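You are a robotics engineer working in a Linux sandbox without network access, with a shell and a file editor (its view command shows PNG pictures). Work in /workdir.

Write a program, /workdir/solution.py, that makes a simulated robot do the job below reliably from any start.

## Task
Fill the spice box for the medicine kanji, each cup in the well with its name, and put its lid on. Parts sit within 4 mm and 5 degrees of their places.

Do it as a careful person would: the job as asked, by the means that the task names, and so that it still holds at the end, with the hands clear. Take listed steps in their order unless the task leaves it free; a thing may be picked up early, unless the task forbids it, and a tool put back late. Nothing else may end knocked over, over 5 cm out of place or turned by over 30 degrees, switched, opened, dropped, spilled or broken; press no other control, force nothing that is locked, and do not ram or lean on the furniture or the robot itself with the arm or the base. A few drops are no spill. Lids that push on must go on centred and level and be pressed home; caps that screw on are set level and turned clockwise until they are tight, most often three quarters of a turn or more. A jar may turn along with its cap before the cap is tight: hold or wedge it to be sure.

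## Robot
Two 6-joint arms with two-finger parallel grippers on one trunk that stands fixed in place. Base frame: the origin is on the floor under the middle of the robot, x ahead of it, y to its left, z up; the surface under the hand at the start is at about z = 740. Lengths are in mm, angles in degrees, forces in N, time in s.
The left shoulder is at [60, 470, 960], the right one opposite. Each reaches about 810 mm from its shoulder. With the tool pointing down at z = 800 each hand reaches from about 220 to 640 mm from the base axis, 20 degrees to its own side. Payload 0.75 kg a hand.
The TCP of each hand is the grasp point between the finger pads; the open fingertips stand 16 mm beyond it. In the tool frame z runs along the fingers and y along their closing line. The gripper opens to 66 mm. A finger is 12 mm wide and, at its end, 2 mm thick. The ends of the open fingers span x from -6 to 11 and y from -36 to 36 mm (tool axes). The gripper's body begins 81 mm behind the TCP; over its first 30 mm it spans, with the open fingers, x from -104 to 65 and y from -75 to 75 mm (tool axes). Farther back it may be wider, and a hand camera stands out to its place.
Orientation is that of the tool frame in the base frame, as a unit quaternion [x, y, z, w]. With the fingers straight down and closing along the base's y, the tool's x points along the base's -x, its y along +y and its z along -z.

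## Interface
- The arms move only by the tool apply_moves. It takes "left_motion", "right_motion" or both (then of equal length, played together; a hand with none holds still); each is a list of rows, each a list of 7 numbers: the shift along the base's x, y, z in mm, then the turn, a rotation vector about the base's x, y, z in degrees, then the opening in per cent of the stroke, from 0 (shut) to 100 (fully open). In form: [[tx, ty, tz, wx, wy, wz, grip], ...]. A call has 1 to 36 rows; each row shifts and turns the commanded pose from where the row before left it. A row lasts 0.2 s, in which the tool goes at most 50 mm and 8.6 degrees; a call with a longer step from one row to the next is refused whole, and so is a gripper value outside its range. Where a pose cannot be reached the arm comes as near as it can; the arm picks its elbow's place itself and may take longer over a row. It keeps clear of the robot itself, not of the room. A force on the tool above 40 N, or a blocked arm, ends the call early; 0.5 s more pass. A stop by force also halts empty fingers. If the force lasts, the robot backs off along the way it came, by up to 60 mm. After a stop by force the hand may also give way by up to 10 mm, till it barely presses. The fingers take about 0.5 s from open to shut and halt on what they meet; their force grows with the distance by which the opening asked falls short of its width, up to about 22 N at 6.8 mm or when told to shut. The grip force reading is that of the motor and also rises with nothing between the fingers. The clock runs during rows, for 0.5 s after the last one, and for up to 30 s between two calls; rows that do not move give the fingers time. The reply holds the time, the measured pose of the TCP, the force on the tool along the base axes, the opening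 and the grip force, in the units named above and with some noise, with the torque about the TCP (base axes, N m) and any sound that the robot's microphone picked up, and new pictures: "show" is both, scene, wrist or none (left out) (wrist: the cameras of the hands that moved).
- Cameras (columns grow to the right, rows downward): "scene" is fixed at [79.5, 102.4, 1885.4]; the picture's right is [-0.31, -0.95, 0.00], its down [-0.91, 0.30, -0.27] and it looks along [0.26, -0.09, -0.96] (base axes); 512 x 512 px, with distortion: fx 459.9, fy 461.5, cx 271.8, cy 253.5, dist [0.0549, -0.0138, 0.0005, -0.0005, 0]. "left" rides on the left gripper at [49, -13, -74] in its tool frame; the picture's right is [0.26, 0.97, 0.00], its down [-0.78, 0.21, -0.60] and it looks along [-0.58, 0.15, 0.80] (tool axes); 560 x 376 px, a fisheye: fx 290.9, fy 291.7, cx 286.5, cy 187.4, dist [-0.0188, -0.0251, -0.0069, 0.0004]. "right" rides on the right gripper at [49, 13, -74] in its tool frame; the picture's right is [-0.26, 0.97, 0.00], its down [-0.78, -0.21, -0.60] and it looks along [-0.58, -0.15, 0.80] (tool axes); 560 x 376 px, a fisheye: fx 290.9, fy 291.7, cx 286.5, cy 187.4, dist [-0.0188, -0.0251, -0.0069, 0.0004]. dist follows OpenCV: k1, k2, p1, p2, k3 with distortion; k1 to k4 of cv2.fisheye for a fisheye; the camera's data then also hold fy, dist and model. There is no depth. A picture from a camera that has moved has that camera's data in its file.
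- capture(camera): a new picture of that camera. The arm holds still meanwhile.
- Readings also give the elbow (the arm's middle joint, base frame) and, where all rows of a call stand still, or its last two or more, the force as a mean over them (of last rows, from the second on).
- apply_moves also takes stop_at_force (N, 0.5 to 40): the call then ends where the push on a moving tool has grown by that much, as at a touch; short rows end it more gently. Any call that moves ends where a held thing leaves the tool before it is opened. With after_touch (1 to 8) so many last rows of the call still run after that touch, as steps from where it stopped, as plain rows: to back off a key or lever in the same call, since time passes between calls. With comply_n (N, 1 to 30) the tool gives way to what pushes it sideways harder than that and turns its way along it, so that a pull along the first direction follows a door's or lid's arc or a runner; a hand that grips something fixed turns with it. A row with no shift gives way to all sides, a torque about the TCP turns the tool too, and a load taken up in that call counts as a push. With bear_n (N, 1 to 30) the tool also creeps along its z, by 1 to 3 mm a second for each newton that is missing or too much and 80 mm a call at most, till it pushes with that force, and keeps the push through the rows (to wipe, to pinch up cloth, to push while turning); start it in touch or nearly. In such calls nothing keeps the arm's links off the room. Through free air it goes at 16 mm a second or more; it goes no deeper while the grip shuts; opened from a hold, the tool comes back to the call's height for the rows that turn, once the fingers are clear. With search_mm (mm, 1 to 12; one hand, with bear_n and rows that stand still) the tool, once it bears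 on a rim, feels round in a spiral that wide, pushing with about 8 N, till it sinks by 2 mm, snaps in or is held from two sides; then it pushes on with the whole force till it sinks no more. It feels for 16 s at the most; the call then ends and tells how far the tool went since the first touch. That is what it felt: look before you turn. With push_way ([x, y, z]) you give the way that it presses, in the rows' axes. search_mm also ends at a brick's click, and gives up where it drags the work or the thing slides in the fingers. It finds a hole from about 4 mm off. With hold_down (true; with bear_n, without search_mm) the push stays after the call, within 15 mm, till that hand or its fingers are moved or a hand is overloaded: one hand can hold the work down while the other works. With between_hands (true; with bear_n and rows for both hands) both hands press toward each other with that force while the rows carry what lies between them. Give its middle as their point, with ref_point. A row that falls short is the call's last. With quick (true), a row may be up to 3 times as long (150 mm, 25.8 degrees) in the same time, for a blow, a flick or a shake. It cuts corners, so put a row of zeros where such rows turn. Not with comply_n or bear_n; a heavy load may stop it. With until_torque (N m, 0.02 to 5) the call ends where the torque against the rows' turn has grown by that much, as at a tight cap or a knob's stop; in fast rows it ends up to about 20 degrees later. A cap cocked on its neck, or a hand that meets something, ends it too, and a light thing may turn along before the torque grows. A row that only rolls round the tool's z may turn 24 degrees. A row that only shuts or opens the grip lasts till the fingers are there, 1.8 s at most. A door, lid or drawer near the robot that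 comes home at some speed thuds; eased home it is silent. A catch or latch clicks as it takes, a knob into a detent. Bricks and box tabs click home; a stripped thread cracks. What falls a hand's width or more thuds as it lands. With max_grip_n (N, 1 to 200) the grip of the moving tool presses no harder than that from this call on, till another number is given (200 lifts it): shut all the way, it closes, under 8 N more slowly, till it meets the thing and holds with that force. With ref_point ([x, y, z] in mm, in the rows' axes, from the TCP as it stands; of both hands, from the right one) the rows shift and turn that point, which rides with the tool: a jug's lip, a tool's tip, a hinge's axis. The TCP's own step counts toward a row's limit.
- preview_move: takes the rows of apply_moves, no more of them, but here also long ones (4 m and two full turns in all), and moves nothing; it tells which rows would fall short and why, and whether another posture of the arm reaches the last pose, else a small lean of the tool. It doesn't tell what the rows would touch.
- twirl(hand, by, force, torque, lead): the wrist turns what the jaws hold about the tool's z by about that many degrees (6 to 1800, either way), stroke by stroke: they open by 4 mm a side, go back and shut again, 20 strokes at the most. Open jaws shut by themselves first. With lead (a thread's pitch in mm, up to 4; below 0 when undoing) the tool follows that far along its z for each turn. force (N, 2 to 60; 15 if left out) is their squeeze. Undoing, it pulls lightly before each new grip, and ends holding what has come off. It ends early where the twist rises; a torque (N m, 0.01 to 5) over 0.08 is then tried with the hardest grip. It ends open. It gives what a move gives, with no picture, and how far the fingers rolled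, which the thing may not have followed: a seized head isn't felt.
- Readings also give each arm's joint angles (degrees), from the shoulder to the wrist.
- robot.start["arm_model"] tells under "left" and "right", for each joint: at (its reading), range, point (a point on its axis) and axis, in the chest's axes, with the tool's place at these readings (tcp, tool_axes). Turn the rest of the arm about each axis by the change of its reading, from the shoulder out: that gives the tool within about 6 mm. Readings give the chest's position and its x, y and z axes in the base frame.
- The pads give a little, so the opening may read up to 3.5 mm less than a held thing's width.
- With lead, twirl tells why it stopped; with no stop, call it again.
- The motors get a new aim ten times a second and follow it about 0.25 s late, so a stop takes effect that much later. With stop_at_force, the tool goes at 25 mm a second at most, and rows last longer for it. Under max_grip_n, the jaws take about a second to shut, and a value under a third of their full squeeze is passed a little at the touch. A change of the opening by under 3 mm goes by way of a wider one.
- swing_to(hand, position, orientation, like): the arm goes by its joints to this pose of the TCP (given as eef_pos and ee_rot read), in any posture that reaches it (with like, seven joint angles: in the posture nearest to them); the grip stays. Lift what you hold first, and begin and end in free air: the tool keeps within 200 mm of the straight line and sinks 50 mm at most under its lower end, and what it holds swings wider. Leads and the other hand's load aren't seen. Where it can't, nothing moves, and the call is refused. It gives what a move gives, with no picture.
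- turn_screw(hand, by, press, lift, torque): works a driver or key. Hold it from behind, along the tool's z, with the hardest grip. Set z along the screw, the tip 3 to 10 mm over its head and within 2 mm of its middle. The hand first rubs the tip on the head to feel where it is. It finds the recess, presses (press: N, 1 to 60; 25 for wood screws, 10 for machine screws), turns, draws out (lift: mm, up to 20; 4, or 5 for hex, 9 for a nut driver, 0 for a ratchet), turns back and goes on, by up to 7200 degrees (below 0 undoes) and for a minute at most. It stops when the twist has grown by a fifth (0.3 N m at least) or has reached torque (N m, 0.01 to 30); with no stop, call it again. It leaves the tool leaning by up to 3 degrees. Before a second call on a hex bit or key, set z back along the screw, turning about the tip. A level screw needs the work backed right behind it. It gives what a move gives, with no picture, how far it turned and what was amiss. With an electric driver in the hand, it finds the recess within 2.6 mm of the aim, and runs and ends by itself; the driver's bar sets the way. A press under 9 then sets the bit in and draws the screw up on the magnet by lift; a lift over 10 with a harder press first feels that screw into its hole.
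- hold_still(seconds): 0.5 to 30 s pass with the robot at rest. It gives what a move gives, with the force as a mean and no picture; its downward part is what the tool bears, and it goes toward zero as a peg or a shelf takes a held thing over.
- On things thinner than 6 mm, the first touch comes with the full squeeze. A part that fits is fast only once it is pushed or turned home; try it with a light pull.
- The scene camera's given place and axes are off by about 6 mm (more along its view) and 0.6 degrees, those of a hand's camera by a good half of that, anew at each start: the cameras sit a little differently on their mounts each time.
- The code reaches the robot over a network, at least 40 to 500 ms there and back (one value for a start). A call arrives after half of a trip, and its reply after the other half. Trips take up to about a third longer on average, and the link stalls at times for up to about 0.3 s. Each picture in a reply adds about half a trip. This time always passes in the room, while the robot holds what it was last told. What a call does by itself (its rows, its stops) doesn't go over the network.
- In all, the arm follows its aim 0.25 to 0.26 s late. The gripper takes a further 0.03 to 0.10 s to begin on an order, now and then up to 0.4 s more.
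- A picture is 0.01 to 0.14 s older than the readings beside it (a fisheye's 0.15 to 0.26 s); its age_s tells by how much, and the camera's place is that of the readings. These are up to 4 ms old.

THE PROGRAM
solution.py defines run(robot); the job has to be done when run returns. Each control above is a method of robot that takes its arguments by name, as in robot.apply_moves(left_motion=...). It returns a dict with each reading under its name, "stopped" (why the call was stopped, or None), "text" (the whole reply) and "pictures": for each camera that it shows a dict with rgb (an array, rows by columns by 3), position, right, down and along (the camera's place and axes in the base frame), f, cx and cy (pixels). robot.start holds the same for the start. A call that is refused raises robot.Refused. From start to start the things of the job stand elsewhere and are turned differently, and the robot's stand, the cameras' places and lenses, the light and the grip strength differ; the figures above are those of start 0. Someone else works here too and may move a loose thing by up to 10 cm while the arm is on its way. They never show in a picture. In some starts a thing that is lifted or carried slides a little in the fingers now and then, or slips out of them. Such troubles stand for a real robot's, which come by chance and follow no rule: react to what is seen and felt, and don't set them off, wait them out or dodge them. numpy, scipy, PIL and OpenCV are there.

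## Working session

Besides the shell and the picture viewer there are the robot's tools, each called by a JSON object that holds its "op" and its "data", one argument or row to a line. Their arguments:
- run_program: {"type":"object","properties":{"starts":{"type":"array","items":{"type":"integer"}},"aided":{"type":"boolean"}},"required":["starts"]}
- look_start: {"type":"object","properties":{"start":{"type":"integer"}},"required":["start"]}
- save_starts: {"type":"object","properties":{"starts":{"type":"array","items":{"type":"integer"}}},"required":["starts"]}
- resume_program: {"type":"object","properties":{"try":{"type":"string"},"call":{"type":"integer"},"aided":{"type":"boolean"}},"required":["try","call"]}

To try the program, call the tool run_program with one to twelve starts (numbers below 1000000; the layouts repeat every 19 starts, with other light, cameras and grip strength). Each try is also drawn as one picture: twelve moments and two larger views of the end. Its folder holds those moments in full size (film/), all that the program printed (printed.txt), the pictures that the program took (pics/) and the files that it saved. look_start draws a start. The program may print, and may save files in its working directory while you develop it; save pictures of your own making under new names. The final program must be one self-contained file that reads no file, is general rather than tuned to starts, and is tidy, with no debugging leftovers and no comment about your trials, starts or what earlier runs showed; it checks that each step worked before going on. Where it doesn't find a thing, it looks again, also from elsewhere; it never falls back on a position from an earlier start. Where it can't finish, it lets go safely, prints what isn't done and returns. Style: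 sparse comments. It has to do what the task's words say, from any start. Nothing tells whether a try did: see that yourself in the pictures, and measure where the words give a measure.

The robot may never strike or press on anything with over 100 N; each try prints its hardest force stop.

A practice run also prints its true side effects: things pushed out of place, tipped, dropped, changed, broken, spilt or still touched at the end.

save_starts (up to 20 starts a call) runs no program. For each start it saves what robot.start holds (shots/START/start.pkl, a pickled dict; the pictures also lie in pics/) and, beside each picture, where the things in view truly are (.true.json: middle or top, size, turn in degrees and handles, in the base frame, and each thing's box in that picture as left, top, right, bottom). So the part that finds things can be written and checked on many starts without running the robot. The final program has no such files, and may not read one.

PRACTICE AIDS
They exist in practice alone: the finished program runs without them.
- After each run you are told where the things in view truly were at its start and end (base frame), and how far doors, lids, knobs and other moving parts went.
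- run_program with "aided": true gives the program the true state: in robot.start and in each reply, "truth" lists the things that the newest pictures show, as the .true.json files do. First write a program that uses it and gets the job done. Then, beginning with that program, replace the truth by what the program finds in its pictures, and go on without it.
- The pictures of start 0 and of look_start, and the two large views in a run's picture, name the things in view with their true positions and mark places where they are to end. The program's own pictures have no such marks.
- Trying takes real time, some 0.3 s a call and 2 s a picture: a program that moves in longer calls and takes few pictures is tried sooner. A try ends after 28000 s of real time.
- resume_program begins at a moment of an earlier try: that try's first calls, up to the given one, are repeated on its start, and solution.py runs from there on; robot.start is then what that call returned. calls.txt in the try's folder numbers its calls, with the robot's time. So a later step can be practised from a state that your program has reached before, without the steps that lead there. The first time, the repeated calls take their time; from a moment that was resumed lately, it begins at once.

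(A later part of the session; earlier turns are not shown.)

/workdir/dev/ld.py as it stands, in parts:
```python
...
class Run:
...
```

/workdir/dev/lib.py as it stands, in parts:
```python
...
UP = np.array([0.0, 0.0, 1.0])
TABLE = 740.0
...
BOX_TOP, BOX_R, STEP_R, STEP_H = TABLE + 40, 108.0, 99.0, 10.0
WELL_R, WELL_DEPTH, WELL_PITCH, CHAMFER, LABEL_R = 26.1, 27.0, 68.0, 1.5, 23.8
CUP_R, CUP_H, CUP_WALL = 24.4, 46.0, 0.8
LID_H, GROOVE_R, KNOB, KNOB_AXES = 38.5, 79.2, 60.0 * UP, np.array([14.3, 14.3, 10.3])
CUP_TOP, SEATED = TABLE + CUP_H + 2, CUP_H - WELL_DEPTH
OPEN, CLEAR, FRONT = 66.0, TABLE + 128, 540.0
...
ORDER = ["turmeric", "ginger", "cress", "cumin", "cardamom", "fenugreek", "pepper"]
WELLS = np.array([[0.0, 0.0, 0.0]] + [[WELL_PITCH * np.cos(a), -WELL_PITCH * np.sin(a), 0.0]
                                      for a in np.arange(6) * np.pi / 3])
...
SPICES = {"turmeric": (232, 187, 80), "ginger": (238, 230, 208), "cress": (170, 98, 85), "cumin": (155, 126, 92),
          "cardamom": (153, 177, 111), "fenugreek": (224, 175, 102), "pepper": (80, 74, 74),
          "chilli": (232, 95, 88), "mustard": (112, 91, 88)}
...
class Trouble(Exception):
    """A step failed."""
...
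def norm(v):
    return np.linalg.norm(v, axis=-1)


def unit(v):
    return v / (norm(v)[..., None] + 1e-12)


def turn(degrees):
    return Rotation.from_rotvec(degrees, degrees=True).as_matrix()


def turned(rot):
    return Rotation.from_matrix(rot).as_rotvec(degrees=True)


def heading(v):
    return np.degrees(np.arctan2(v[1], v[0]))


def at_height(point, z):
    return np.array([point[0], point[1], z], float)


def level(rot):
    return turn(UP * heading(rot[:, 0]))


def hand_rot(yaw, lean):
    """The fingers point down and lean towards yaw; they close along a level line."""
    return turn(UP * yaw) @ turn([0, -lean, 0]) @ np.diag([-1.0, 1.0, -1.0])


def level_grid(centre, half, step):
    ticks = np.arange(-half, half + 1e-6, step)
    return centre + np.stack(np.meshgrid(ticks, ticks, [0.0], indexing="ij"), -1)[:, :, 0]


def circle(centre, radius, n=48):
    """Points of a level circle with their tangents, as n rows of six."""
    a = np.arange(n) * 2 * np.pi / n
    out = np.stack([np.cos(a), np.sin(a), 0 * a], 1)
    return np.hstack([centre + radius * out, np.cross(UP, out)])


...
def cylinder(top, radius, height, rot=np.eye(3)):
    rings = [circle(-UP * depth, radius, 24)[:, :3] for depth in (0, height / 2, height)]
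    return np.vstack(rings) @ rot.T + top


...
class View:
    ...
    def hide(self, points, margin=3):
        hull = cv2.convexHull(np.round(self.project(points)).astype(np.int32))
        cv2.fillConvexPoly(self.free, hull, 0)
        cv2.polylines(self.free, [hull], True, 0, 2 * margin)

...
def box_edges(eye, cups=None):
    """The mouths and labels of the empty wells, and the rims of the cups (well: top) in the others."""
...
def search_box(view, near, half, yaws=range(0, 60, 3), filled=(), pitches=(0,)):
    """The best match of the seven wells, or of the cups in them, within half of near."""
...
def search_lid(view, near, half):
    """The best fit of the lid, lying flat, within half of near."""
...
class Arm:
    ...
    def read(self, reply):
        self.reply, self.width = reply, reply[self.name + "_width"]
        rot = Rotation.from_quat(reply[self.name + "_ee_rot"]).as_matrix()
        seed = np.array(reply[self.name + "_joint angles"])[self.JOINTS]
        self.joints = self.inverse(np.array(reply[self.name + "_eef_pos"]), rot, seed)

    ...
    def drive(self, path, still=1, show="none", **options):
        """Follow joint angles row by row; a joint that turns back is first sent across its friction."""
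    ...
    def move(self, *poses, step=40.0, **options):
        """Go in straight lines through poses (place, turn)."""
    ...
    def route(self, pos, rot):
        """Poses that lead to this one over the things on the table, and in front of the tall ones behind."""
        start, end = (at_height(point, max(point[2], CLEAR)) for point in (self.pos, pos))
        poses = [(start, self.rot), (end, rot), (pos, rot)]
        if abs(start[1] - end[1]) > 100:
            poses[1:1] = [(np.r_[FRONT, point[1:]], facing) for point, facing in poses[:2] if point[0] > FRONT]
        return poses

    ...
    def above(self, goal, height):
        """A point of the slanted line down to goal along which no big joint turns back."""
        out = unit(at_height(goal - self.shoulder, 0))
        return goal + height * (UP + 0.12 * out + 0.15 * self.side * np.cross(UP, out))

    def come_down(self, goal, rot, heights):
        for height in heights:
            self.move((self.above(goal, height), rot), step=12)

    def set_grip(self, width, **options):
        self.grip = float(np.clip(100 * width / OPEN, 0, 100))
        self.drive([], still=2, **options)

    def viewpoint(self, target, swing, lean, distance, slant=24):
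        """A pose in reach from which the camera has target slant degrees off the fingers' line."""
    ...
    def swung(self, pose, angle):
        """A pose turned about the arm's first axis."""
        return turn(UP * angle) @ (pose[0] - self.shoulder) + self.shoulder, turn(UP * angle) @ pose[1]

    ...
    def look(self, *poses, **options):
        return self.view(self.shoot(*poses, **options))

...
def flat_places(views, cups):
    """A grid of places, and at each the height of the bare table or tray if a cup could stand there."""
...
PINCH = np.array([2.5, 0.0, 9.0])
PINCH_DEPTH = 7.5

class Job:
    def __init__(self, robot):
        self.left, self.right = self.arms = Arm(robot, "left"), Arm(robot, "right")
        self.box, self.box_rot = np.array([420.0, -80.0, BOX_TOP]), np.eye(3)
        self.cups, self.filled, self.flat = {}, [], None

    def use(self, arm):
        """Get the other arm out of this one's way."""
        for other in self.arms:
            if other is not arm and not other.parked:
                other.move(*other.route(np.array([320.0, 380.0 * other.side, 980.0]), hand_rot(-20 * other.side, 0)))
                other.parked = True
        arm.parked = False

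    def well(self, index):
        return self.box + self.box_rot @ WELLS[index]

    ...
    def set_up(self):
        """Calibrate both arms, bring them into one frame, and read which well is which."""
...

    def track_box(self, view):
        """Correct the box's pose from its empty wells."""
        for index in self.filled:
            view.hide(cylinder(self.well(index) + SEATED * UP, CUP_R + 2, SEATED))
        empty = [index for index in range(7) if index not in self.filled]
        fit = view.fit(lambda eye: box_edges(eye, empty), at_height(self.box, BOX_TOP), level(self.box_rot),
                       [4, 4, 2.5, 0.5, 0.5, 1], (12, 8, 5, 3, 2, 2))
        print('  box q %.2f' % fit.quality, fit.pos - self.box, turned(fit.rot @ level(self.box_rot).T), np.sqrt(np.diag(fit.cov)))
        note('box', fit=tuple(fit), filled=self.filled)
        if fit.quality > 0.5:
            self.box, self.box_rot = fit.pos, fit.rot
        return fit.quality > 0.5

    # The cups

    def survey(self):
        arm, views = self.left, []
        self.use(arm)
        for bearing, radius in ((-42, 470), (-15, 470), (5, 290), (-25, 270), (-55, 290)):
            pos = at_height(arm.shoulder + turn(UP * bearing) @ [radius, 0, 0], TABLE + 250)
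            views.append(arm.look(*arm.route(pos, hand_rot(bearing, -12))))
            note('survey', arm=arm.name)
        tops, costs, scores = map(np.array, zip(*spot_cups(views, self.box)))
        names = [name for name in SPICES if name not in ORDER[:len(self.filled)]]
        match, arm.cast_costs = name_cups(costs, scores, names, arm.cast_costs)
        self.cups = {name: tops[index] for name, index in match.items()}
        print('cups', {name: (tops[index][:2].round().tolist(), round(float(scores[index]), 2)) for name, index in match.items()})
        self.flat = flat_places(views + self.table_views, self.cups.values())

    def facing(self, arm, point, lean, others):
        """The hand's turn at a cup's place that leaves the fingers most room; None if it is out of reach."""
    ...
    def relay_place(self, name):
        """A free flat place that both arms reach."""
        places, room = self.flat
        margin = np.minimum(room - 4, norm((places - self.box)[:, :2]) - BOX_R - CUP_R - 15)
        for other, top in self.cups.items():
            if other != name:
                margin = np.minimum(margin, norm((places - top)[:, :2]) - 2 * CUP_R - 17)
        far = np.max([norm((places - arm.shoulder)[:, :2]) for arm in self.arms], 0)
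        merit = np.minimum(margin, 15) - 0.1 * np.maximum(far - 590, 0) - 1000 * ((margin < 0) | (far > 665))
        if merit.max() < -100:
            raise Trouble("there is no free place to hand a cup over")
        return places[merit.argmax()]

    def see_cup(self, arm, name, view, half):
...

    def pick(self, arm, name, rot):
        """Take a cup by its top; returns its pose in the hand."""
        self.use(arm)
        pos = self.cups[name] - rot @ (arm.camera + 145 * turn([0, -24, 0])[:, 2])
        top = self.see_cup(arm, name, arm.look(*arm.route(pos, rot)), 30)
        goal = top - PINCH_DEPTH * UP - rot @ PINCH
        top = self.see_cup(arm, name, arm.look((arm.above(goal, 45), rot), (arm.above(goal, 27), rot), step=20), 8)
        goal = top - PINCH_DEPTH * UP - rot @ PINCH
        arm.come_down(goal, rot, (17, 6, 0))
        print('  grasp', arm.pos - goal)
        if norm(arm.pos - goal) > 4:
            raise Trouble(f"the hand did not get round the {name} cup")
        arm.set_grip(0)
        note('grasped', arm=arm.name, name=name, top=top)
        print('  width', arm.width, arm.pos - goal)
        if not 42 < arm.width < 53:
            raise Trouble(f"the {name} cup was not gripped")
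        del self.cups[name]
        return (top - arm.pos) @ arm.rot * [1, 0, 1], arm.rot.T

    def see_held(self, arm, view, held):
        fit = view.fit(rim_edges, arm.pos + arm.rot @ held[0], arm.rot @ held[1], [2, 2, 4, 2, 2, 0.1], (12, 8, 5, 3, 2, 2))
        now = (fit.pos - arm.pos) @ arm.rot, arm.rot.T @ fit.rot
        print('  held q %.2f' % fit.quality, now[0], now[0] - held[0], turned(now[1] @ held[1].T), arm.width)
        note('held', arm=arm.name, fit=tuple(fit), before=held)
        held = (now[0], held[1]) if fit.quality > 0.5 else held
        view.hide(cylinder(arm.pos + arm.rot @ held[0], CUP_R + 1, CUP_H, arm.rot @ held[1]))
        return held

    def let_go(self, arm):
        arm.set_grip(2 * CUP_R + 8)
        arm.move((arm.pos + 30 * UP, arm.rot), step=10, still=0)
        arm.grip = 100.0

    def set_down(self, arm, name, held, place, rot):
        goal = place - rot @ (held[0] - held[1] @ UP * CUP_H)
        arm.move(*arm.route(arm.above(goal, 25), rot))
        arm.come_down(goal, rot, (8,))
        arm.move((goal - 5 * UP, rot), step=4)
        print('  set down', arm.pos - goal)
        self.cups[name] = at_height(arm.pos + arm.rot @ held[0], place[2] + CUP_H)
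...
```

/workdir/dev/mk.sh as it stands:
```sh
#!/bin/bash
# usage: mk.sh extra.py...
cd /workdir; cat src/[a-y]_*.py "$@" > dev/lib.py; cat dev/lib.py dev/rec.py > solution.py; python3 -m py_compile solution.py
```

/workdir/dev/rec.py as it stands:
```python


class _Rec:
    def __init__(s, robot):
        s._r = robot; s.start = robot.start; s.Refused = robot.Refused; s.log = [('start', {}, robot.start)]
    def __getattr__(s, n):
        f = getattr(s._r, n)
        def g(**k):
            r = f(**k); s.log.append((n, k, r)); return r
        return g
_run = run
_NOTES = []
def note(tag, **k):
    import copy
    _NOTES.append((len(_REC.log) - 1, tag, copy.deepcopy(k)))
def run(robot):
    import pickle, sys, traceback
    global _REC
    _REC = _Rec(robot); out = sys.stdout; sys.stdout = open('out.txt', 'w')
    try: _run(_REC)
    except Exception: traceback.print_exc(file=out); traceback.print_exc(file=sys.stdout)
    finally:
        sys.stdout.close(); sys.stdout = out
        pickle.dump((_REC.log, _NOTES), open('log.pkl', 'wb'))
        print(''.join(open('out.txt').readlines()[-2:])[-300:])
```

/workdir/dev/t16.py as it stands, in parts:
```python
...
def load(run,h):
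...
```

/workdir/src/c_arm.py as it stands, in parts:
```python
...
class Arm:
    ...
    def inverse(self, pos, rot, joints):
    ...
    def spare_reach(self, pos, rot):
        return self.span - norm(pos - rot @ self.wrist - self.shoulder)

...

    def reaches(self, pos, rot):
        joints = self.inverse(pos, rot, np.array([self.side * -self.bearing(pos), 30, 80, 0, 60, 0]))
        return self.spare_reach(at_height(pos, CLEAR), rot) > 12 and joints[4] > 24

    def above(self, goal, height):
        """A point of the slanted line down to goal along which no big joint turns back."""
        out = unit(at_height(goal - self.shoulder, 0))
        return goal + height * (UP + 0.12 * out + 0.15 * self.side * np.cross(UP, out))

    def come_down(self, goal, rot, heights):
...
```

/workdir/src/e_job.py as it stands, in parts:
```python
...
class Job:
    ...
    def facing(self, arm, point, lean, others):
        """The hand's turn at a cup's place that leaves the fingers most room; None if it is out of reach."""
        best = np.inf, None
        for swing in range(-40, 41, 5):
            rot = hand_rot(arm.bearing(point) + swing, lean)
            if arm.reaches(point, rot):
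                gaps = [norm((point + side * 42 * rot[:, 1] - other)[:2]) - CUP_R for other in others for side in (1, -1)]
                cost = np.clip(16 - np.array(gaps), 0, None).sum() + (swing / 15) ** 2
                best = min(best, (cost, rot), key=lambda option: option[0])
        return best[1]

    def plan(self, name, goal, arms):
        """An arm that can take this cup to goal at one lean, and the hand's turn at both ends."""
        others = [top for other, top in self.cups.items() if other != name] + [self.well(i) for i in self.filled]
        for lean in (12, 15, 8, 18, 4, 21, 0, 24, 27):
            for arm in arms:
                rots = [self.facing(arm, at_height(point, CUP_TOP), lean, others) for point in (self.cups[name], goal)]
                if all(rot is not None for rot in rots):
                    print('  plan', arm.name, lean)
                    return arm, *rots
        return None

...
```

```bash
cd /workdir; python3 - <<'E'
p='src/e_job.py'; s=open(p).read()
s=s.replace("PINCH_DEPTH = 7.5","PINCH_DEPTH = 16.0")
s=s.replace("self.cups, self.filled, self.flat = {}, [], None","self.cups, self.filled, self.flat = {}, {}, None\n        self.active = self.right")
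s=s.replace("        arm.parked = False\n","        arm.parked, self.active = False, arm\n")
a=s.index("    def track_box"); b=s.index("    # The cups")
s=s[:a]+'''    def track_box(self, view, half=0):
        """Correct the box's pose; where it is not as expected, search within half of there."""
        def fit_from(pos, rot, spread):
            return view.fit(lambda eye: box_edges(eye, self.filled), pos, rot, spread, (10, 7, 5, 3, 2, 2), 60)

        fit = fit_from(at_height(self.box, BOX_TOP), level(self.box_rot), [3, 3, 2.5, 0.5, 0.5, 0.7])
        if half and fit.quality < 0.6:
            yaws = heading(self.box_rot[:, 0]) + np.arange(-27, 28, 3)
            other = fit_from(*search_box(view, self.box, half, yaws, self.filled)[1:], [5, 5, 3, 0.5, 0.5, 3])
            print('  box searched %.2f %.2f' % (fit.quality, other.quality))
            fit = other if other.quality > fit.quality + 0.05 else fit
        print('  box q %.2f' % fit.quality, fit.pos - self.box, turned(fit.rot @ level(self.box_rot).T), np.sqrt(np.diag(fit.cov))[:3])
        note('box', fit=tuple(fit), filled=self.filled, arm=self.active.name)
        if fit.quality > 0.5:
            self.box, self.box_rot = fit.pos, fit.rot
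        return fit.quality > 0.5

'''+s[b:]
s=s.replace('''        merit = np.minimum(margin, 15) - 0.1 * np.maximum(far - 590, 0) - 1000 * ((margin < 0) | (far > 665))
''','''        bad = (margin < 0) | (far > 665) | (places[:, 0] < max(270, self.front - 25))
        merit = np.minimum(margin, 15) - 0.1 * np.maximum(far - 590, 0) - 1000 * bad
''')
s=s.replace('''        self.flat = flat_places(views + self.table_views, self.cups.values())
''','''        self.flat = flat_places(views + self.table_views, self.cups.values())
        self.front = min([self.box[0] - BOX_R + CUP_R] + [top[0] for top in self.cups.values()])
''')
a=s.index("    def pick(self")
s=s[:a]+'''    def pick(self, arm, name, rot):
        """Take a cup by its top; returns its pose in the hand."""
        self.use(arm)
        pos = self.cups[name] - rot @ (arm.camera + 150 * turn([0, -24, 0])[:, 2])
        top = self.see_cup(arm, name, arm.look(*arm.route(pos, rot)), 30)
        goal = top - PINCH_DEPTH * UP - rot @ PINCH
        top = self.see_cup(arm, name, arm.look((arm.above(goal, 55), rot), (arm.above(goal, 37), rot), step=20), 8)
        goal = top - PINCH_DEPTH * UP - rot @ PINCH
        arm.come_down(goal, rot, (26, 10, 0))
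        print('  grasp', arm.pos - goal)
        if norm(arm.pos - goal) > 4:
            raise Trouble(f"the hand did not get round the {name} cup")
        arm.set_grip(0)
        note('grasped', arm=arm.name, name=name, top=top)
        print('  width', arm.width, arm.pos - goal)
        del self.cups[name]
        if not 42 < arm.width < 53:
            raise Trouble(f"the {name} cup was not gripped")
        return (top - arm.pos) @ arm.rot * [1, 0, 1], arm.rot.T

    def see_held(self, arm, view, held):
        def fit_from(slide, tip):
            rot = turn(tip * arm.rot[:, 1]) @ arm.rot @ held[1]
            pos = arm.pos + arm.rot @ held[0] - slide * UP + PINCH_DEPTH * (rot - arm.rot @ held[1])[:, 2]
            return view.fit(cup_edges, pos, rot, [2, 2, 3, 2, 2, 0.1], (10, 7, 5, 3, 2, 2), 100)

        fit = fit_from(0, 0)
        if fit.quality < 0.7:
            fit = max([fit_from(slide, tip) for slide in (0, 5, 10, 15) for tip in (-20, -10, 0, 10, 20)],
                      key=lambda option: option.quality)
            print('  held searched')
        now = (fit.pos - arm.pos) @ arm.rot, arm.rot.T @ fit.rot
        print('  held q %.2f' % fit.quality, now[0], now[0] - held[0], turned(now[1] @ held[1].T), arm.width)
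        note('held', arm=arm.name, fit=tuple(fit), before=held)
        if fit.quality < 0.5:
            raise Trouble("the cup does not sit well in the hand")
        view.hide(cylinder(fit.pos, CUP_R + 1, CUP_H, fit.rot))
        return now

    def upright(self, rot, held):
        """The hand's turn near rot that keeps what it holds level."""
        tilt = np.degrees(np.cross(rot @ held[1] @ UP, UP))
        return turn(tilt) @ rot if norm(tilt) > 2.5 else rot

    def let_go(self, arm):
        arm.set_grip(2 * CUP_R + 8)
        arm.move((arm.pos + 35 * UP, arm.rot), step=10, still=0)
        arm.grip = 100.0

    def set_down(self, arm, name, held, place, rot):
        goal = place - rot @ (held[0] - held[1] @ UP * CUP_H)
        held = self.see_held(arm, arm.look(*arm.route(at_height(goal, CLEAR), rot)), held)
        rot = self.upright(rot, held)
        goal = place - rot @ (held[0] - held[1] @ UP * CUP_H)
        arm.come_down(goal, rot, (25, 8))
        arm.move((goal - 6 * UP, rot), step=4)
        print('  set down', arm.pos - goal)
        self.cups[name] = at_height(arm.pos + arm.rot @ held[0], place[2] + CUP_H)
        self.let_go(arm)

    def insert(self, arm, index, held, rot):
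        def hand_at(depth):
            return self.well(index) - depth * UP - rot @ (held[0] - held[1] @ UP * CUP_H)

        def depth():
            return (hand_at(0) - arm.pos)[2]

        aside = at_height(hand_at(0), CLEAR) - unit(at_height(rot[:, 2] - rot[:, 0], 0)) * (110 * norm(rot[:2, 2]) + 5)
        view = arm.look(*arm.route(*arm.swung((aside, rot), 7.5 * arm.side)))
        held = self.see_held(arm, view, held)
        if not self.track_box(view, 110):
            raise Trouble("the box is not where it was")
        for _ in range(4):
            rot = self.upright(rot, held)
            view = arm.look((arm.above(hand_at(-2), 43), rot), (arm.above(hand_at(-2), 25), rot), step=20)
            held = self.see_held(arm, view, held)
            self.track_box(view)
            note('hover', arm=arm.name, index=index, box=self.box, rot=self.box_rot)
            arm.come_down(hand_at(-2), rot, (14, 6, 0))
            B = turn(UP * arm.bearing(arm.pos))
            print('  entry', (arm.pos - hand_at(-2)) @ B, turned(arm.rot @ rot.T))
            note('entry', arm=arm.name, index=index)
            arm.move((hand_at(9), rot), step=4)
            print('  depth', (arm.pos - hand_at(0)) @ B, arm.reply[arm.name + '_contact_force'])
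            if depth() < 5:
                ring = circle(hand_at(depth()), 2.0, 8)[:, :3]
                arm.move(*[(pos, rot) for pos in ring], (hand_at(depth()), rot))
                print('  wiggled', (arm.pos - hand_at(0)) @ B, arm.reply[arm.name + '_contact_force'])
            if depth() >= 5:
                break
            arm.move((arm.pos + 45 * UP, rot), step=10)
        else:
            raise Trouble("the cup did not go into its well")
        room = hand_at(0)[2] - 20.5 - self.well(index)[2]
        arm.move((hand_at(min(room, WELL_DEPTH + 2)), rot), step=4)
        print('  bottom', room.round(1), (arm.pos - hand_at(0)) @ B, arm.reply[arm.name + '_contact_force'])
        self.let_go(arm)
        view = arm.look(*arm.route(*arm.viewpoint(self.well(index), 0, 5, 190)))
        self.filled[index] = WELLS[index] + SEATED * UP
        self.track_box(view, 110)
        fit = view.fit(rim_edges, self.well(index) + SEATED * UP, np.eye(3), [2, 2, 2, 1, 1, 0.1], (5, 3, 2, 2))
        off = (fit.pos - self.box) @ self.box_rot - self.filled[index]
        print('  seated q %.2f' % fit.quality, off, turned(fit.rot))
        note('seated', arm=arm.name, index=index, fit=tuple(fit))
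        if fit.quality < 0.55 or norm(off[:2]) > 3.5 or off[2] > 5:
            del self.filled[index]
            raise Trouble("the cup does not sit in its well")
        self.filled[index] = self.filled[index] + at_height(off, 0)

    def recover(self):
        arm = self.active
        if arm.grip == 0 and arm.width > 20:
            raise RuntimeError('still holding')
        arm.set_grip(OPEN)
        arm.move((at_height(arm.pos, max(arm.pos[2], CLEAR)), arm.rot))

    def fill(self, index):
        name = ORDER[index]
        for _ in range(5):
            try:
                print(name)
                if name not in self.cups:
                    self.survey()
                if name not in self.cups:
                    break
                plan = self.plan(name, self.well(index), self.arms)
                if plan:
                    arm, start, end = plan
                    return self.insert(arm, index, self.pick(arm, name, start), end)
                place = self.relay_place(name)
                print('  relay', place)
                arm, start, end = self.plan(name, place, self.arms)
                self.set_down(arm, name, self.pick(arm, name, start), place, end)
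            except Trouble as trouble:
                print(trouble)
                note('trouble', text=str(trouble), name=name)
                self.recover()
        raise Trouble(f"the {name} cup is not in its well")

    # The lid

    def find_lid(self):
        arm = self.right
        for bearing, radius in ((12, 310), (-15, 310), (35, 330)):
            pos = at_height(arm.shoulder + turn(UP * bearing) @ [radius, 0, 0], TABLE + 280)
            view = arm.look(*arm.route(pos, hand_rot(bearing, -10)))
            view.hide(cylinder(self.box, BOX_R, 40))
            fit = search_lid(view, at_height(arm.shoulder + turn(UP * bearing) @ [400, 0, 0], TABLE), 230)
            print('  lid found q %.2f' % fit.quality, fit.pos)
            note('lid', arm='right', fit=tuple(fit))
            if fit.quality > 0.55:
                return fit.pos
        raise Trouble("the lid was not found")

    def see_lid(self, view, near, half):
        fit = search_lid(view, near, half)
        print('  lid q %.2f' % fit.quality, fit.pos - near, fit.pos[2].round(1), turned(fit.rot))
        note('lid', arm='right', fit=tuple(fit))
        if fit.quality < 0.5:
            raise Trouble("the lid is not where it was")
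        return fit

    def cover(self):
        arm = self.right
        self.use(arm)
        self.track_box(arm.look(*arm.route(*arm.viewpoint(self.box, 0, 5, 220))), 110)
        lid = at_height(self.find_lid(), TABLE)
        rot = hand_rot(arm.bearing(lid), 5)
        lid = at_height(self.see_lid(arm.look(*arm.route(*arm.viewpoint(lid + KNOB, 0, 5, 200))), lid, 110).pos, TABLE)
        grip = np.array([2.5, 0, 2.0])
        goal = lid + KNOB - rot @ grip
        lid = self.see_lid(arm.look((arm.above(goal, 80), rot), (arm.above(goal, 55), rot), step=20), lid, 20).pos
        goal = at_height(lid, np.clip(lid[2], TABLE - 2, TABLE + 3)) + KNOB - rot @ grip
        arm.come_down(goal, rot, (30, 12, 0))
        print('  grasp', arm.pos - goal)
        arm.set_grip(0)
        print('  width', arm.width, arm.pos - goal)
        if not 22 < arm.width < 32:
            raise Trouble("the lid's knob was not gripped")
        held = (at_height(lid, TABLE) - arm.pos) @ arm.rot * [1, 0, 1], arm.rot.T
        arm.look()
        note('lidheld', arm='right', held=held)
        lift = (at_height(arm.pos, arm.pos[2] + 92), rot)
        rot = hand_rot(arm.bearing(self.box), 5)
        goal = self.box - rot @ held[0]
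        arm.look(lift, (arm.above(goal, 52), rot), (arm.above(goal, 40), rot), step=25)
        note('lidheld', arm='right', held=held)
        arm.come_down(goal, rot, (28, 12, 3))
        print('  entry', arm.pos - goal)
        arm.move((goal - 16 * UP, rot), step=4)
        print('  down', arm.pos - goal, arm.reply['right_contact_force'])
        arm.drive([], still=6, bear_n=10, push_way=[0, 0, -1])
        print('  pressed', arm.pos - goal, arm.reply['right_contact_force'])
        arm.set_grip(OPEN)
        arm.move((arm.pos + 50 * UP, rot))
        self.see_lid(arm.look(arm.viewpoint(self.box + 40 * UP, 0, 5, 230)), self.box - STEP_H * UP, 20)


def run(robot):
    np.set_printoptions(precision=1, suppress=True, linewidth=200)
    job = Job(robot)
    job.set_up()
    for index in range(7):
        job.fill(index)
    job.cover()
    job.use(job.left)
    print('done\\n')
'''
open(p,'w').write(s)
E
dev/mk.sh; cat > dev/u11.py <<'E'
from ld import *
import lib,io,contextlib,pickle
# relay feasibility on all layouts with the true places
for s in range(19):
    st=pickle.load(open(f'shots/{s}/start.pkl','rb'))
    import json,glob
    T={}
    for f in glob.glob(f'shots/{s}/**/*.true.json',recursive=True):
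        d=json.load(open(f)); d=d if isinstance(d,list) else d.get('things',d)
        for t in d: T[t['name']]=t
    job=Job(types.SimpleNamespace(start=st)); job.box=at_height(T['spice box']['centre'],BOX_TOP); job.box_rot=turn(UP*(T['spice box']['yaw']+120))
    job.cups={n:np.array(T[n+' cup']['centre'])+23*UP for n in SPICES if n+' cup' in T}
    g=level_grid(np.array([400.0,0,TABLE]),240,3.).reshape(-1,3); tr=T['cream tray']; q=abs((g-at_height(tr['centre'],TABLE))@turn(UP*tr['yaw']))[:,:2].max(1)
    job.flat=g,np.maximum(q-137,135-8-q)-CUP_R; job.front=min([job.box[0]-BOX_R+CUP_R]+[t[0] for t in job.cups.values()])
    out=[]
    for i,n in enumerate(ORDER):
        if n not in job.cups: out.append('?'); job.filled[i]=0; continue
        buf=io.StringIO()
        with contextlib.redirect_stdout(buf):
            p=job.plan(n,job.well(i),job.arms); pre=''
            if not p:
                try:
                    pl=job.relay_place(n); ok=job.plan(n,pl,job.arms); job.cups[n]=pl+46*UP; p=job.plan(n,job.well(i),job.arms); pre='R(%d,%d)'%tuple(pl[:2])+('' if ok and p else 'FAIL')
                except Trouble: pre='NOPLACE'
        out.append(pre+''.join(l.split()[1][0]+l.split()[2] for l in buf.getvalue().strip().split('\n') if l)); del job.cups[n]; job.filled[i]=0
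    print(s,job.box[:2].astype(int),int(job.front),' '.join(out))
E
time python3 dev/u11.py
```

```text
0 [ 368 -186] 284 r15 l24 R(271,-54)l12r12 R(271,-54)l12r12 R(271,-54)l12r12 R(271,-54)l12r12 R(271,-54)l4r12
1 [417 -83] 312 l24 r18 R(289,18)l12r12 R(289,18)l12r12 l18 l12 l12
2 [449 -64] 365 l24 R(340,54)l12r12 R(340,54)l12r12 l12 l12 l18 R(340,54)l12r12
3 [418 -58] 293 R(271,12)l8r12 l18 l12 l12 R(271,12)l12r12 R(271,12)l12r12 R(271,12)l12r12
4 [393 -64] 290 l15 R(271,45)l4l12 R(271,45)l12r12 R(271,45)l12r12 l18 l12 l8
5 [468 -37] 352 l21 l24 R(328,48)l12r12 R(328,48)l12r12 l18 l12 l12
6 [427  -9] 278 l12 l12 l27 R(271,-81)l4r12 l12 l12 l12
7 [ 471 -152] 327 R(304,-66)l12r12 r12 R(304,-66)l8r12 R(304,-66)l12r12 R(304,-66)l12r12 r24 R(304,-66)l12r12
8 [ 431 -176] 292 r12 r12 R(271,-81)l15r12 R(271,-81)l12r12 R(271,-81)l12r12 R(271,-81)l12r12 R(271,-81)l12r12
9 [ 424 -101] 300 l27 R(277,-30)l8r12 R(277,-30)l12r12 R(277,-30)l12r12 R(277,-30)l12r12 l12 l12
10 [478 -60] 316 l27 R(292,-72)l12r18 R(292,-72)l12r12 R(292,-72)l12r12 l21 l12 R(292,-72)l4l18
11 [464 -64] 321 l27 R(298,-69)l12r15 R(298,-69)l15r12 R(298,-69)l4r12 l21 l12 l12
12 [411  25] 305 l12 l4 l15 l12 l12 l12 l12
13 [ 408 -140] 303 r15 r12 R(280,-39)l12r12 R(280,-39)l12r12 R(280,-39)l12r12 l15 R(280,-39)l8r12
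14 [458 -61] 310 l24 l21 R(286,-72)l4r12 R(286,-72)l12r12 R(286,-72)l12r12 l12 l12
15 [ 415 -138] 331 R(307,-24)l12r12 r12 l24 R(364,69)l12r12 R(364,69)l12r12 R(364,69)l12r12 R(364,69)l12r12
16 [ 429 -106] 312 r27 r18 R(289,-21)l12r12 R(289,-21)l12r12 R(289,-21)l12r12 l12 l15
17 [478 -12] 362 l18 R(337,69)l8l21 R(337,69)l12r18 R(337,69)l24r12 l15 l12 l12
18 [462 -36] 362 l18 l21 R(337,69)l12r12 R(337,69)l12r12 l18 l12 l12
real	8m2.695s
user	8m2.304s
sys	0m0.152s
```

```bash
cd /workdir; python3 - <<'E'
p='src/e_job.py'; s=open(p).read()
a=s.index("        best = np.inf, None\n"); b=s.index("    def plan(self")
s=s[:a]+'''        swings = np.arange(-40, 41, 5)
        rots = [hand_rot(arm.bearing(point) + swing, lean) for swing in swings]
        fingers = point + np.array([[42 * rot[:, 1], -42 * rot[:, 1]] for rot in rots])
        gaps = norm((fingers[:, :, None] - np.reshape(others, (-1, 3)))[..., :2]) - CUP_R
        costs = np.clip(16 - gaps, 0, None).sum((1, 2)) + (swings / 15) ** 2
        return next((rots[i] for i in costs.argsort() if arm.reaches(point, rots[i])), None)

'''+s[b:]
open(p,'w').write(s)
p='src/c_arm.py'; s=open(p).read()
a=s.index("    def reaches(self"); b=s.index("    def above(self")
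s=s[:a]+'''    def reaches(self, pos, rot):
        """Whether the elbow and the wrist both stay bent at this pose."""
        wrist = pos - rot @ self.wrist - self.shoulder
        upper, lower = norm(np.diff(self.pivots[[1, 2, 4]], axis=0))
        bend = np.arccos(min((wrist @ wrist + lower ** 2 - upper ** 2) / (2 * lower * norm(wrist)), 1))
        forearm = turn(np.degrees(bend) * unit(np.cross(UP, wrist))) @ unit(wrist)
        return self.spare_reach(at_height(pos, CLEAR), rot) > 12 and np.cross(forearm, rot[:, 2]) @ unit(np.cross(UP, wrist)) > 0.35

'''+s[b:]
open(p,'w').write(s)
E
dev/mk.sh; cat > dev/u12.py <<'E'
from ld import *
R=Run('runs/011_start7'); a=R.arms['left']
print(a.pivots, a.wrist)
for r in (300,400,500,600):
  for lean in (0,12,24):
    pos=at_height(a.shoulder+turn(UP*-40)@[r,0,0],788); rot=hand_rot(-40,lean)
    j=a.inverse(pos,rot,np.array([40.,30,80,0,60,0]))
    wrist=pos-rot@a.wrist-a.shoulder; upper,lower=norm(np.diff(a.pivots[[1,2,4]],axis=0))
    bend=np.arccos(min((wrist@wrist+lower**2-upper**2)/(2*lower*norm(wrist)),1)); f=turn(np.degrees(bend)*unit(np.cross(UP,wrist)))@unit(wrist)
    print(r,lean,j[4].round(1),np.degrees(np.arcsin(np.cross(f,rot[:,2])@unit(np.cross(UP,wrist)))).round(1),a.reaches(pos,rot))
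E
python3 dev/u12.py
```

```text
[[  59.9  470.   911.9]
 [  59.9  470.   960. ]
 [ 133.1  340.5 1227.2]
 [ 229.9  169.  1262. ]
 [ 278.4   83.3 1279.4]
 [ 277.2   85.1 1174.7]] [  0.06   0.   199.74]
300 0 34.2 34.1 True
300 12 17.4 17.4 False
300 24 -1.4 -1.5 False
400 0 44.8 44.8 True
400 12 27.4 27.4 True
400 24 8.8 8.8 False
500 0 58.6 58.6 True
500 12 39.8 39.7 True
500 24 20.7 20.6 True
600 0 85.2 85.1 False
600 12 57.5 57.5 True
600 24 35.8 35.8 True
```

```bash
cd /workdir; sed -i 's/unit(np.cross(UP, wrist)) > 0.35/unit(np.cross(UP, wrist)) > 0.38/' src/c_arm.py; dev/mk.sh
```

```text
(no output)
```

{"op": "run_program", "data": {
  "starts": [0,1,2,4,5,6,10,11],
  "aided": true
}}

```text
start 0: the program ran to its end; ended at 458 s after 258 calls; force stops 0; side effects: none; picture: runs/012_start0/film.png
truly, at the start (base frame, mm): spice box middle [368.0, -186.0, 760.0], turned -19.0 degrees; turmeric cup middle [397.0, 65.0, 767.0], turned -93.0 degrees; cumin cup middle [312.0, 235.0, 767.0], turned -100.0 degrees; cress cup middle [604.0, 178.0, 763.0], turned -104.0 degrees; ginger cup middle [439.0, 364.0, 763.0], turned -151.0 degrees; pepper cup middle [287.0, 364.0, 763.0], turned 148.0 degrees; fenugreek cup middle [496.0, 104.0, 767.0], turned 29.0 degrees; cardamom cup middle [645.0, 272.0, 763.0], turned 6.0 degrees; spice box lid middle [441.0, -502.0, 775.0], turned -70.0 degrees; mustard cup middle [312.0, 150.0, 767.0], turned -93.0 degrees; chilli cup middle [397.0, 150.0, 767.0], turned -100.0 degrees; cream tray middle [397.0, 150.0, 745.0], turned -90.0 degrees; leaflet middle [678.0, -128.0, 873.0], turned -89.0 degrees; paste cup middle [697.0, 165.0, 776.0], turned -90.0 degrees
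truly, at the end (base frame, mm): spice box middle [368.0, -186.0, 760.0], turned -19.0 degrees; turmeric cup middle [367.0, -186.0, 776.0], turned -137.0 degrees; cumin cup middle [432.0, -208.0, 776.0], turned -131.0 degrees; cress cup middle [421.0, -141.0, 776.0], turned -175.0 degrees; ginger cup middle [356.0, -120.0, 776.0], turned 141.0 degrees; pepper cup middle [303.0, -164.0, 776.0], turned 83.0 degrees; fenugreek cup middle [316.0, -230.0, 776.0], turned -30.0 degrees; cardamom cup middle [381.0, -253.0, 776.0], turned -58.0 degrees; spice box lid middle [368.0, -185.0, 806.0], turned -23.0 degrees; mustard cup middle [312.0, 150.0, 767.0], turned -93.0 degrees; chilli cup middle [397.0, 150.0, 767.0], turned -100.0 degrees; cream tray middle [397.0, 150.0, 745.0], turned -90.0 degrees
done

start 1: the program ran to its end; ended at 80 s after 28 calls; force stops 0; side effects: none; picture: runs/012_start1/film.png
truly, at the start (base frame, mm): spice box middle [417.0, -83.0, 760.0], turned -100.0 degrees; turmeric cup middle [397.0, 115.0, 767.0], turned -93.0 degrees; cumin cup middle [366.0, 290.0, 767.0], turned 142.0 degrees; cress cup middle [482.0, 200.0, 767.0], turned -79.0 degrees; ginger cup middle [312.0, 115.0, 767.0], turned -86.0 degrees; pepper cup middle [501.0, 383.0, 763.0], turned 121.0 degrees; fenugreek cup middle [581.0, 219.0, 763.0], turned 172.0 degrees; cardamom cup middle [624.0, 337.0, 763.0], turned -115.0 degrees; spice box lid middle [386.0, -376.0, 775.0], turned -141.0 degrees; chilli cup middle [397.0, 200.0, 767.0], turned -100.0 degrees; mustard cup middle [312.0, 200.0, 767.0], turned -93.0 degrees; cream tray middle [397.0, 200.0, 745.0], turned -90.0 degrees; leaflet middle [670.0, -98.0, 873.0], turned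 -90.0 degrees; paste cup middle [697.0, 215.0, 776.0], turned -90.0 degrees
truly, at the end (base frame, mm): spice box middle [417.0, -83.0, 760.0], turned -100.0 degrees; turmeric cup middle [466.0, 144.0, 767.0], turned -97.0 degrees; cumin cup middle [366.0, 290.0, 767.0], turned 142.0 degrees; cress cup middle [482.0, 200.0, 767.0], turned -79.0 degrees; ginger cup middle [312.0, 115.0, 767.0], turned -86.0 degrees; pepper cup middle [501.0, 383.0, 763.0], turned 121.0 degrees; fenugreek cup middle [581.0, 219.0, 763.0], turned 172.0 degrees; cardamom cup middle [624.0, 337.0, 763.0], turned -115.0 degrees; spice box lid middle [386.0, -376.0, 775.0], turned -141.0 degrees; mustard cup middle [312.0, 200.0, 767.0], turned -93.0 degrees; chilli cup middle [397.0, 200.0, 767.0], turned -100.0 degrees; cream tray middle [397.0, 200.0, 745.0], turned -90.0 degrees
Traceback (most recent call last):
  File "solution.py", line 1008, in run
    try: _run(_REC)
         ~~~~^^^^^^
  File "solution.py", line 985, in run
    job.fill(index)
    ~~~~~~~~^^^^^^^
  File "solution.py", line 913, in fill
    arm, start, end = self.plan(name, place, self.arms)
    ^^^^^^^^^^^^^^^
TypeError: cannot unpack non-iterable NoneType object
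    ^^^^^^^^^^^^^^^
TypeError: cannot unpack non-iterable NoneType object

start 2: the program ran to its end; ended at 417 s after 201 calls; force stops 0; side effects: none; picture: runs/012_start2/film.png
truly, at the start (base frame, mm): spice box middle [449.0, -64.0, 760.0], turned 176.0 degrees; turmeric cup middle [450.0, 143.0, 767.0], turned -97.0 degrees; cumin cup middle [378.0, 319.0, 767.0], turned -104.0 degrees; cress cup middle [466.0, 432.0, 763.0], turned -56.0 degrees; ginger cup middle [365.0, 149.0, 767.0], turned -90.0 degrees; pepper cup middle [547.0, 212.0, 767.0], turned 176.0 degrees; fenugreek cup middle [627.0, 317.0, 763.0], turned -14.0 degrees; cardamom cup middle [463.0, 312.0, 767.0], turned -83.0 degrees; spice box lid middle [471.0, -346.0, 775.0], turned 35.0 degrees; mustard cup middle [372.0, 234.0, 767.0], turned -97.0 degrees; chilli cup middle [456.0, 227.0, 767.0], turned -104.0 degrees; cream tray middle [456.0, 227.0, 745.0], turned -94.0 degrees; leaflet middle [738.0, -14.0, 873.0], turned -89.0 degrees
truly, at the end (base frame, mm): spice box middle [449.0, -64.0, 760.0], turned 176.0 degrees; turmeric cup middle [448.0, -63.0, 776.0], turned -102.0 degrees; cumin cup middle [381.0, -59.0, 776.0], turned -133.0 degrees; cress cup middle [411.0, -121.0, 776.0], turned -124.0 degrees; ginger cup middle [479.0, -125.0, 776.0], turned -102.0 degrees; pepper cup middle [516.0, -68.0, 776.0], turned 144.0 degrees; fenugreek cup middle [486.0, -8.0, 776.0], turned -62.0 degrees; spice box lid middle [450.0, -63.0, 806.0], turned 64.0 degrees; mustard cup middle [371.0, 234.0, 767.0], turned -97.0 degrees; chilli cup middle [456.0, 227.0, 767.0], turned -104.0 degrees; cream tray middle [456.0, 227.0, 745.0], turned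 -94.0 degrees
done

start 4: the program ran to its end; ended at 446 s after 221 calls; force stops 0; side effects: none; picture: runs/012_start4/film.png
truly, at the start (base frame, mm): spice box middle [393.0, -64.0, 760.0], turned -80.0 degrees; turmeric cup middle [394.0, 150.0, 767.0], turned -90.0 degrees; cumin cup middle [382.0, 443.0, 763.0], turned -59.0 degrees; cress cup middle [390.0, 317.0, 767.0], turned -53.0 degrees; ginger cup middle [290.0, 474.0, 763.0], turned -107.0 degrees; pepper cup middle [292.0, 310.0, 767.0], turned 134.0 degrees; fenugreek cup middle [609.0, 336.0, 763.0], turned 131.0 degrees; cardamom cup middle [631.0, 472.0, 763.0], turned -159.0 degrees; spice box lid middle [420.0, -378.0, 775.0], turned 107.0 degrees; mustard cup middle [305.0, 231.0, 767.0], turned -90.0 degrees; chilli cup middle [390.0, 235.0, 767.0], turned -97.0 degrees; cream tray middle [390.0, 235.0, 745.0], turned -87.0 degrees; leaflet middle [682.0, -11.0, 873.0], turned -90.0 degrees
truly, at the end (base frame, mm): spice box middle [393.0, -63.0, 760.0], turned -80.0 degrees; turmeric cup middle [393.0, -62.0, 776.0], turned -104.0 degrees; cumin cup middle [404.0, -130.0, 776.0], turned -106.0 degrees; cress cup middle [456.0, -86.0, 776.0], turned -115.0 degrees; ginger cup middle [444.0, -18.0, 776.0], turned 167.0 degrees; pepper cup middle [380.0, 5.0, 776.0], turned 58.0 degrees; fenugreek cup middle [328.0, -40.0, 776.0], turned 82.0 degrees; spice box lid middle [392.0, -63.0, 806.0], turned 144.0 degrees; mustard cup middle [305.0, 231.0, 767.0], turned -90.0 degrees; chilli cup middle [390.0, 235.0, 767.0], turned -97.0 degrees; cream tray middle [390.0, 235.0, 745.0], turned -87.0 degrees; paste cup middle [697.0, 265.0, 776.0], turned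 -90.0 degrees
done

start 5: the program ran to its end; ended at 387 s after 194 calls; force stops 0; side effects: none; picture: runs/012_start5/film.png
truly, at the start (base frame, mm): spice box middle [468.0, -37.0, 760.0], turned -92.0 degrees; turmeric cup middle [431.0, 154.0, 767.0], turned -97.0 degrees; cumin cup middle [357.0, 329.0, 767.0], turned -104.0 degrees; cress cup middle [664.0, 482.0, 763.0], turned 155.0 degrees; ginger cup middle [444.0, 310.0, 767.0], turned 106.0 degrees; pepper cup middle [382.0, 452.0, 763.0], turned 7.0 degrees; fenugreek cup middle [640.0, 306.0, 763.0], turned 133.0 degrees; cardamom cup middle [526.0, 309.0, 767.0], turned -114.0 degrees; spice box lid middle [441.0, -323.0, 775.0], turned -66.0 degrees; mustard cup middle [352.0, 244.0, 767.0], turned -97.0 degrees; chilli cup middle [437.0, 239.0, 767.0], turned -104.0 degrees; cream tray middle [437.0, 239.0, 745.0], turned -94.0 degrees; leaflet middle [730.0, -22.0, 873.0], turned -87.0 degrees
truly, at the end (base frame, mm): spice box middle [468.0, -37.0, 760.0], turned -92.0 degrees; turmeric cup middle [467.0, -37.0, 776.0], turned -106.0 degrees; cress cup middle [525.0, -73.0, 776.0], turned 63.0 degrees; ginger cup middle [527.0, -5.0, 776.0], turned 69.0 degrees; pepper cup middle [470.0, 32.0, 776.0], turned 14.0 degrees; fenugreek cup middle [409.0, -1.0, 776.0], turned 96.0 degrees; cardamom cup middle [407.0, -69.0, 776.0], turned -137.0 degrees; spice box lid middle [468.0, -36.0, 806.0], turned -40.0 degrees; mustard cup middle [352.0, 244.0, 767.0], turned -97.0 degrees; chilli cup middle [436.0, 238.0, 767.0], turned -104.0 degrees; cream tray middle [436.0, 238.0, 745.0], turned -94.0 degrees
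done

start 6: the program ran to its end; ended at 160 s after 78 calls; force stops 0; side effects: none; picture: runs/012_start6/film.png
truly, at the start (base frame, mm): spice box middle [427.0, -9.0, 760.0], turned -98.0 degrees; turmeric cup middle [384.0, 195.0, 767.0], turned -96.0 degrees; cumin cup middle [308.0, 369.0, 767.0], turned -103.0 degrees; cress cup middle [482.0, 483.0, 763.0], turned -146.0 degrees; ginger cup middle [278.0, 212.0, 767.0], turned -31.0 degrees; pepper cup middle [383.0, 531.0, 763.0], turned 24.0 degrees; fenugreek cup middle [453.0, 355.0, 767.0], turned -175.0 degrees; cardamom cup middle [615.0, 336.0, 763.0], turned 25.0 degrees; spice box lid middle [480.0, -324.0, 775.0], turned 180.0 degrees; chilli cup middle [388.0, 280.0, 767.0], turned -103.0 degrees; mustard cup middle [303.0, 284.0, 767.0], turned -96.0 degrees; cream tray middle [388.0, 280.0, 745.0], turned -93.0 degrees; leaflet middle [687.0, 15.0, 873.0], turned -90.0 degrees
truly, at the end (base frame, mm): spice box middle [427.0, -9.0, 760.0], turned -98.0 degrees; turmeric cup middle [427.0, -9.0, 776.0], turned -108.0 degrees; cumin cup middle [307.0, 369.0, 767.0], turned -103.0 degrees; cress cup middle [369.0, 370.0, 769.0], turned -102.0 degrees; ginger cup middle [490.0, 16.0, 776.0], turned 13.0 degrees; pepper cup middle [383.0, 531.0, 763.0], turned 24.0 degrees; fenugreek cup middle [452.0, 351.0, 767.0], turned -177.0 degrees; cardamom cup middle [615.0, 336.0, 763.0], turned 25.0 degrees; spice box lid middle [480.0, -324.0, 775.0], turned 180.0 degrees; mustard cup middle [303.0, 284.0, 767.0], turned -96.0 degrees; chilli cup middle [388.0, 280.0, 767.0], turned -103.0 degrees; cream tray middle [388.0, 280.0, 745.0], turned -93.0 degrees
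Traceback (most recent call last):
  File "solution.py", line 1008, in run
    try: _run(_REC)
         ~~~~^^^^^^
  File "solution.py", line 985, in run
    job.fill(index)
    ~~~~~~~~^^^^^^^
  File "solution.py", line 919, in fill
    raise Trouble(f"the {name} cup is not in its well")
<run_path>.Trouble: the cress cup is not in its well
    raise Trouble(f"the {name} cup is not in its well")
<run_path>.Trouble: the cress cup is not in its well

start 10: the program ran to its end; ended at 450 s after 246 calls; force stops 0; side effects: none; picture: runs/012_start10/film.png
truly, at the start (base frame, mm): spice box middle [478.0, -60.0, 760.0], turned -108.0 degrees; turmeric cup middle [636.0, 254.0, 763.0], turned 147.0 degrees; cumin cup middle [627.0, 338.0, 763.0], turned 133.0 degrees; cress cup middle [499.0, 324.0, 767.0], turned 135.0 degrees; ginger cup middle [399.0, 322.0, 767.0], turned 158.0 degrees; pepper cup middle [316.0, 464.0, 763.0], turned -5.0 degrees; fenugreek cup middle [480.0, 156.0, 767.0], turned 16.0 degrees; cardamom cup middle [466.0, 493.0, 763.0], turned -149.0 degrees; spice box lid middle [511.0, -382.0, 775.0], turned -172.0 degrees; mustard cup middle [347.0, 237.0, 767.0], turned -94.0 degrees; chilli cup middle [432.0, 235.0, 767.0], turned -101.0 degrees; cream tray middle [432.0, 235.0, 745.0], turned -91.0 degrees
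truly, at the end (base frame, mm): spice box middle [477.0, -60.0, 760.0], turned -108.0 degrees; turmeric cup middle [477.0, -59.0, 776.0], turned 116.0 degrees; cumin cup middle [456.0, -126.0, 776.0], turned 59.0 degrees; cress cup middle [523.0, -110.0, 776.0], turned 106.0 degrees; ginger cup middle [543.0, -45.0, 776.0], turned 97.0 degrees; pepper cup middle [497.0, 6.0, 776.0], turned -51.0 degrees; fenugreek cup middle [431.0, -9.0, 776.0], turned 1.0 degrees; cardamom cup middle [410.0, -75.0, 776.0], turned 149.0 degrees; spice box lid middle [476.0, -61.0, 806.0], turned -139.0 degrees; mustard cup middle [347.0, 237.0, 767.0], turned -94.0 degrees; chilli cup middle [432.0, 235.0, 767.0], turned -101.0 degrees; cream tray middle [432.0, 235.0, 745.0], turned -91.0 degrees
done

start 11: the program ran to its end; ended at 398 s after 217 calls; force stops 0; side effects: none; picture: runs/012_start11/film.png
truly, at the start (base frame, mm): spice box middle [464.0, -64.0, 760.0], turned -98.0 degrees; turmeric cup middle [429.0, 156.0, 767.0], turned -95.0 degrees; cumin cup middle [321.0, 428.0, 763.0], turned -148.0 degrees; cress cup middle [640.0, 223.0, 763.0], turned 19.0 degrees; ginger cup middle [344.0, 159.0, 767.0], turned -88.0 degrees; pepper cup middle [509.0, 237.0, 767.0], turned 99.0 degrees; fenugreek cup middle [514.0, 152.0, 767.0], turned -102.0 degrees; cardamom cup middle [499.0, 340.0, 767.0], turned 133.0 degrees; spice box lid middle [418.0, -355.0, 775.0], turned -108.0 degrees; mustard cup middle [348.0, 244.0, 767.0], turned -95.0 degrees; chilli cup middle [433.0, 240.0, 767.0], turned -102.0 degrees; cream tray middle [433.0, 240.0, 745.0], turned -92.0 degrees; leaflet middle [716.0, -38.0, 873.0], turned -89.0 degrees
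truly, at the end (base frame, mm): spice box middle [464.0, -64.0, 760.0], turned -98.0 degrees; turmeric cup middle [463.0, -64.0, 776.0], turned -67.0 degrees; cress cup middle [517.0, -105.0, 776.0], turned -60.0 degrees; ginger cup middle [527.0, -38.0, 776.0], turned -123.0 degrees; pepper cup middle [472.0, 4.0, 776.0], turned 88.0 degrees; fenugreek cup middle [410.0, -22.0, 776.0], turned -122.0 degrees; cardamom cup middle [400.0, -89.0, 776.0], turned 79.0 degrees; spice box lid middle [464.0, -63.0, 806.0], turned -81.0 degrees; mustard cup middle [348.0, 244.0, 767.0], turned -95.0 degrees; chilli cup middle [433.0, 240.0, 767.0], turned -102.0 degrees; cream tray middle [433.0, 240.0, 745.0], turned -92.0 degrees
done
```

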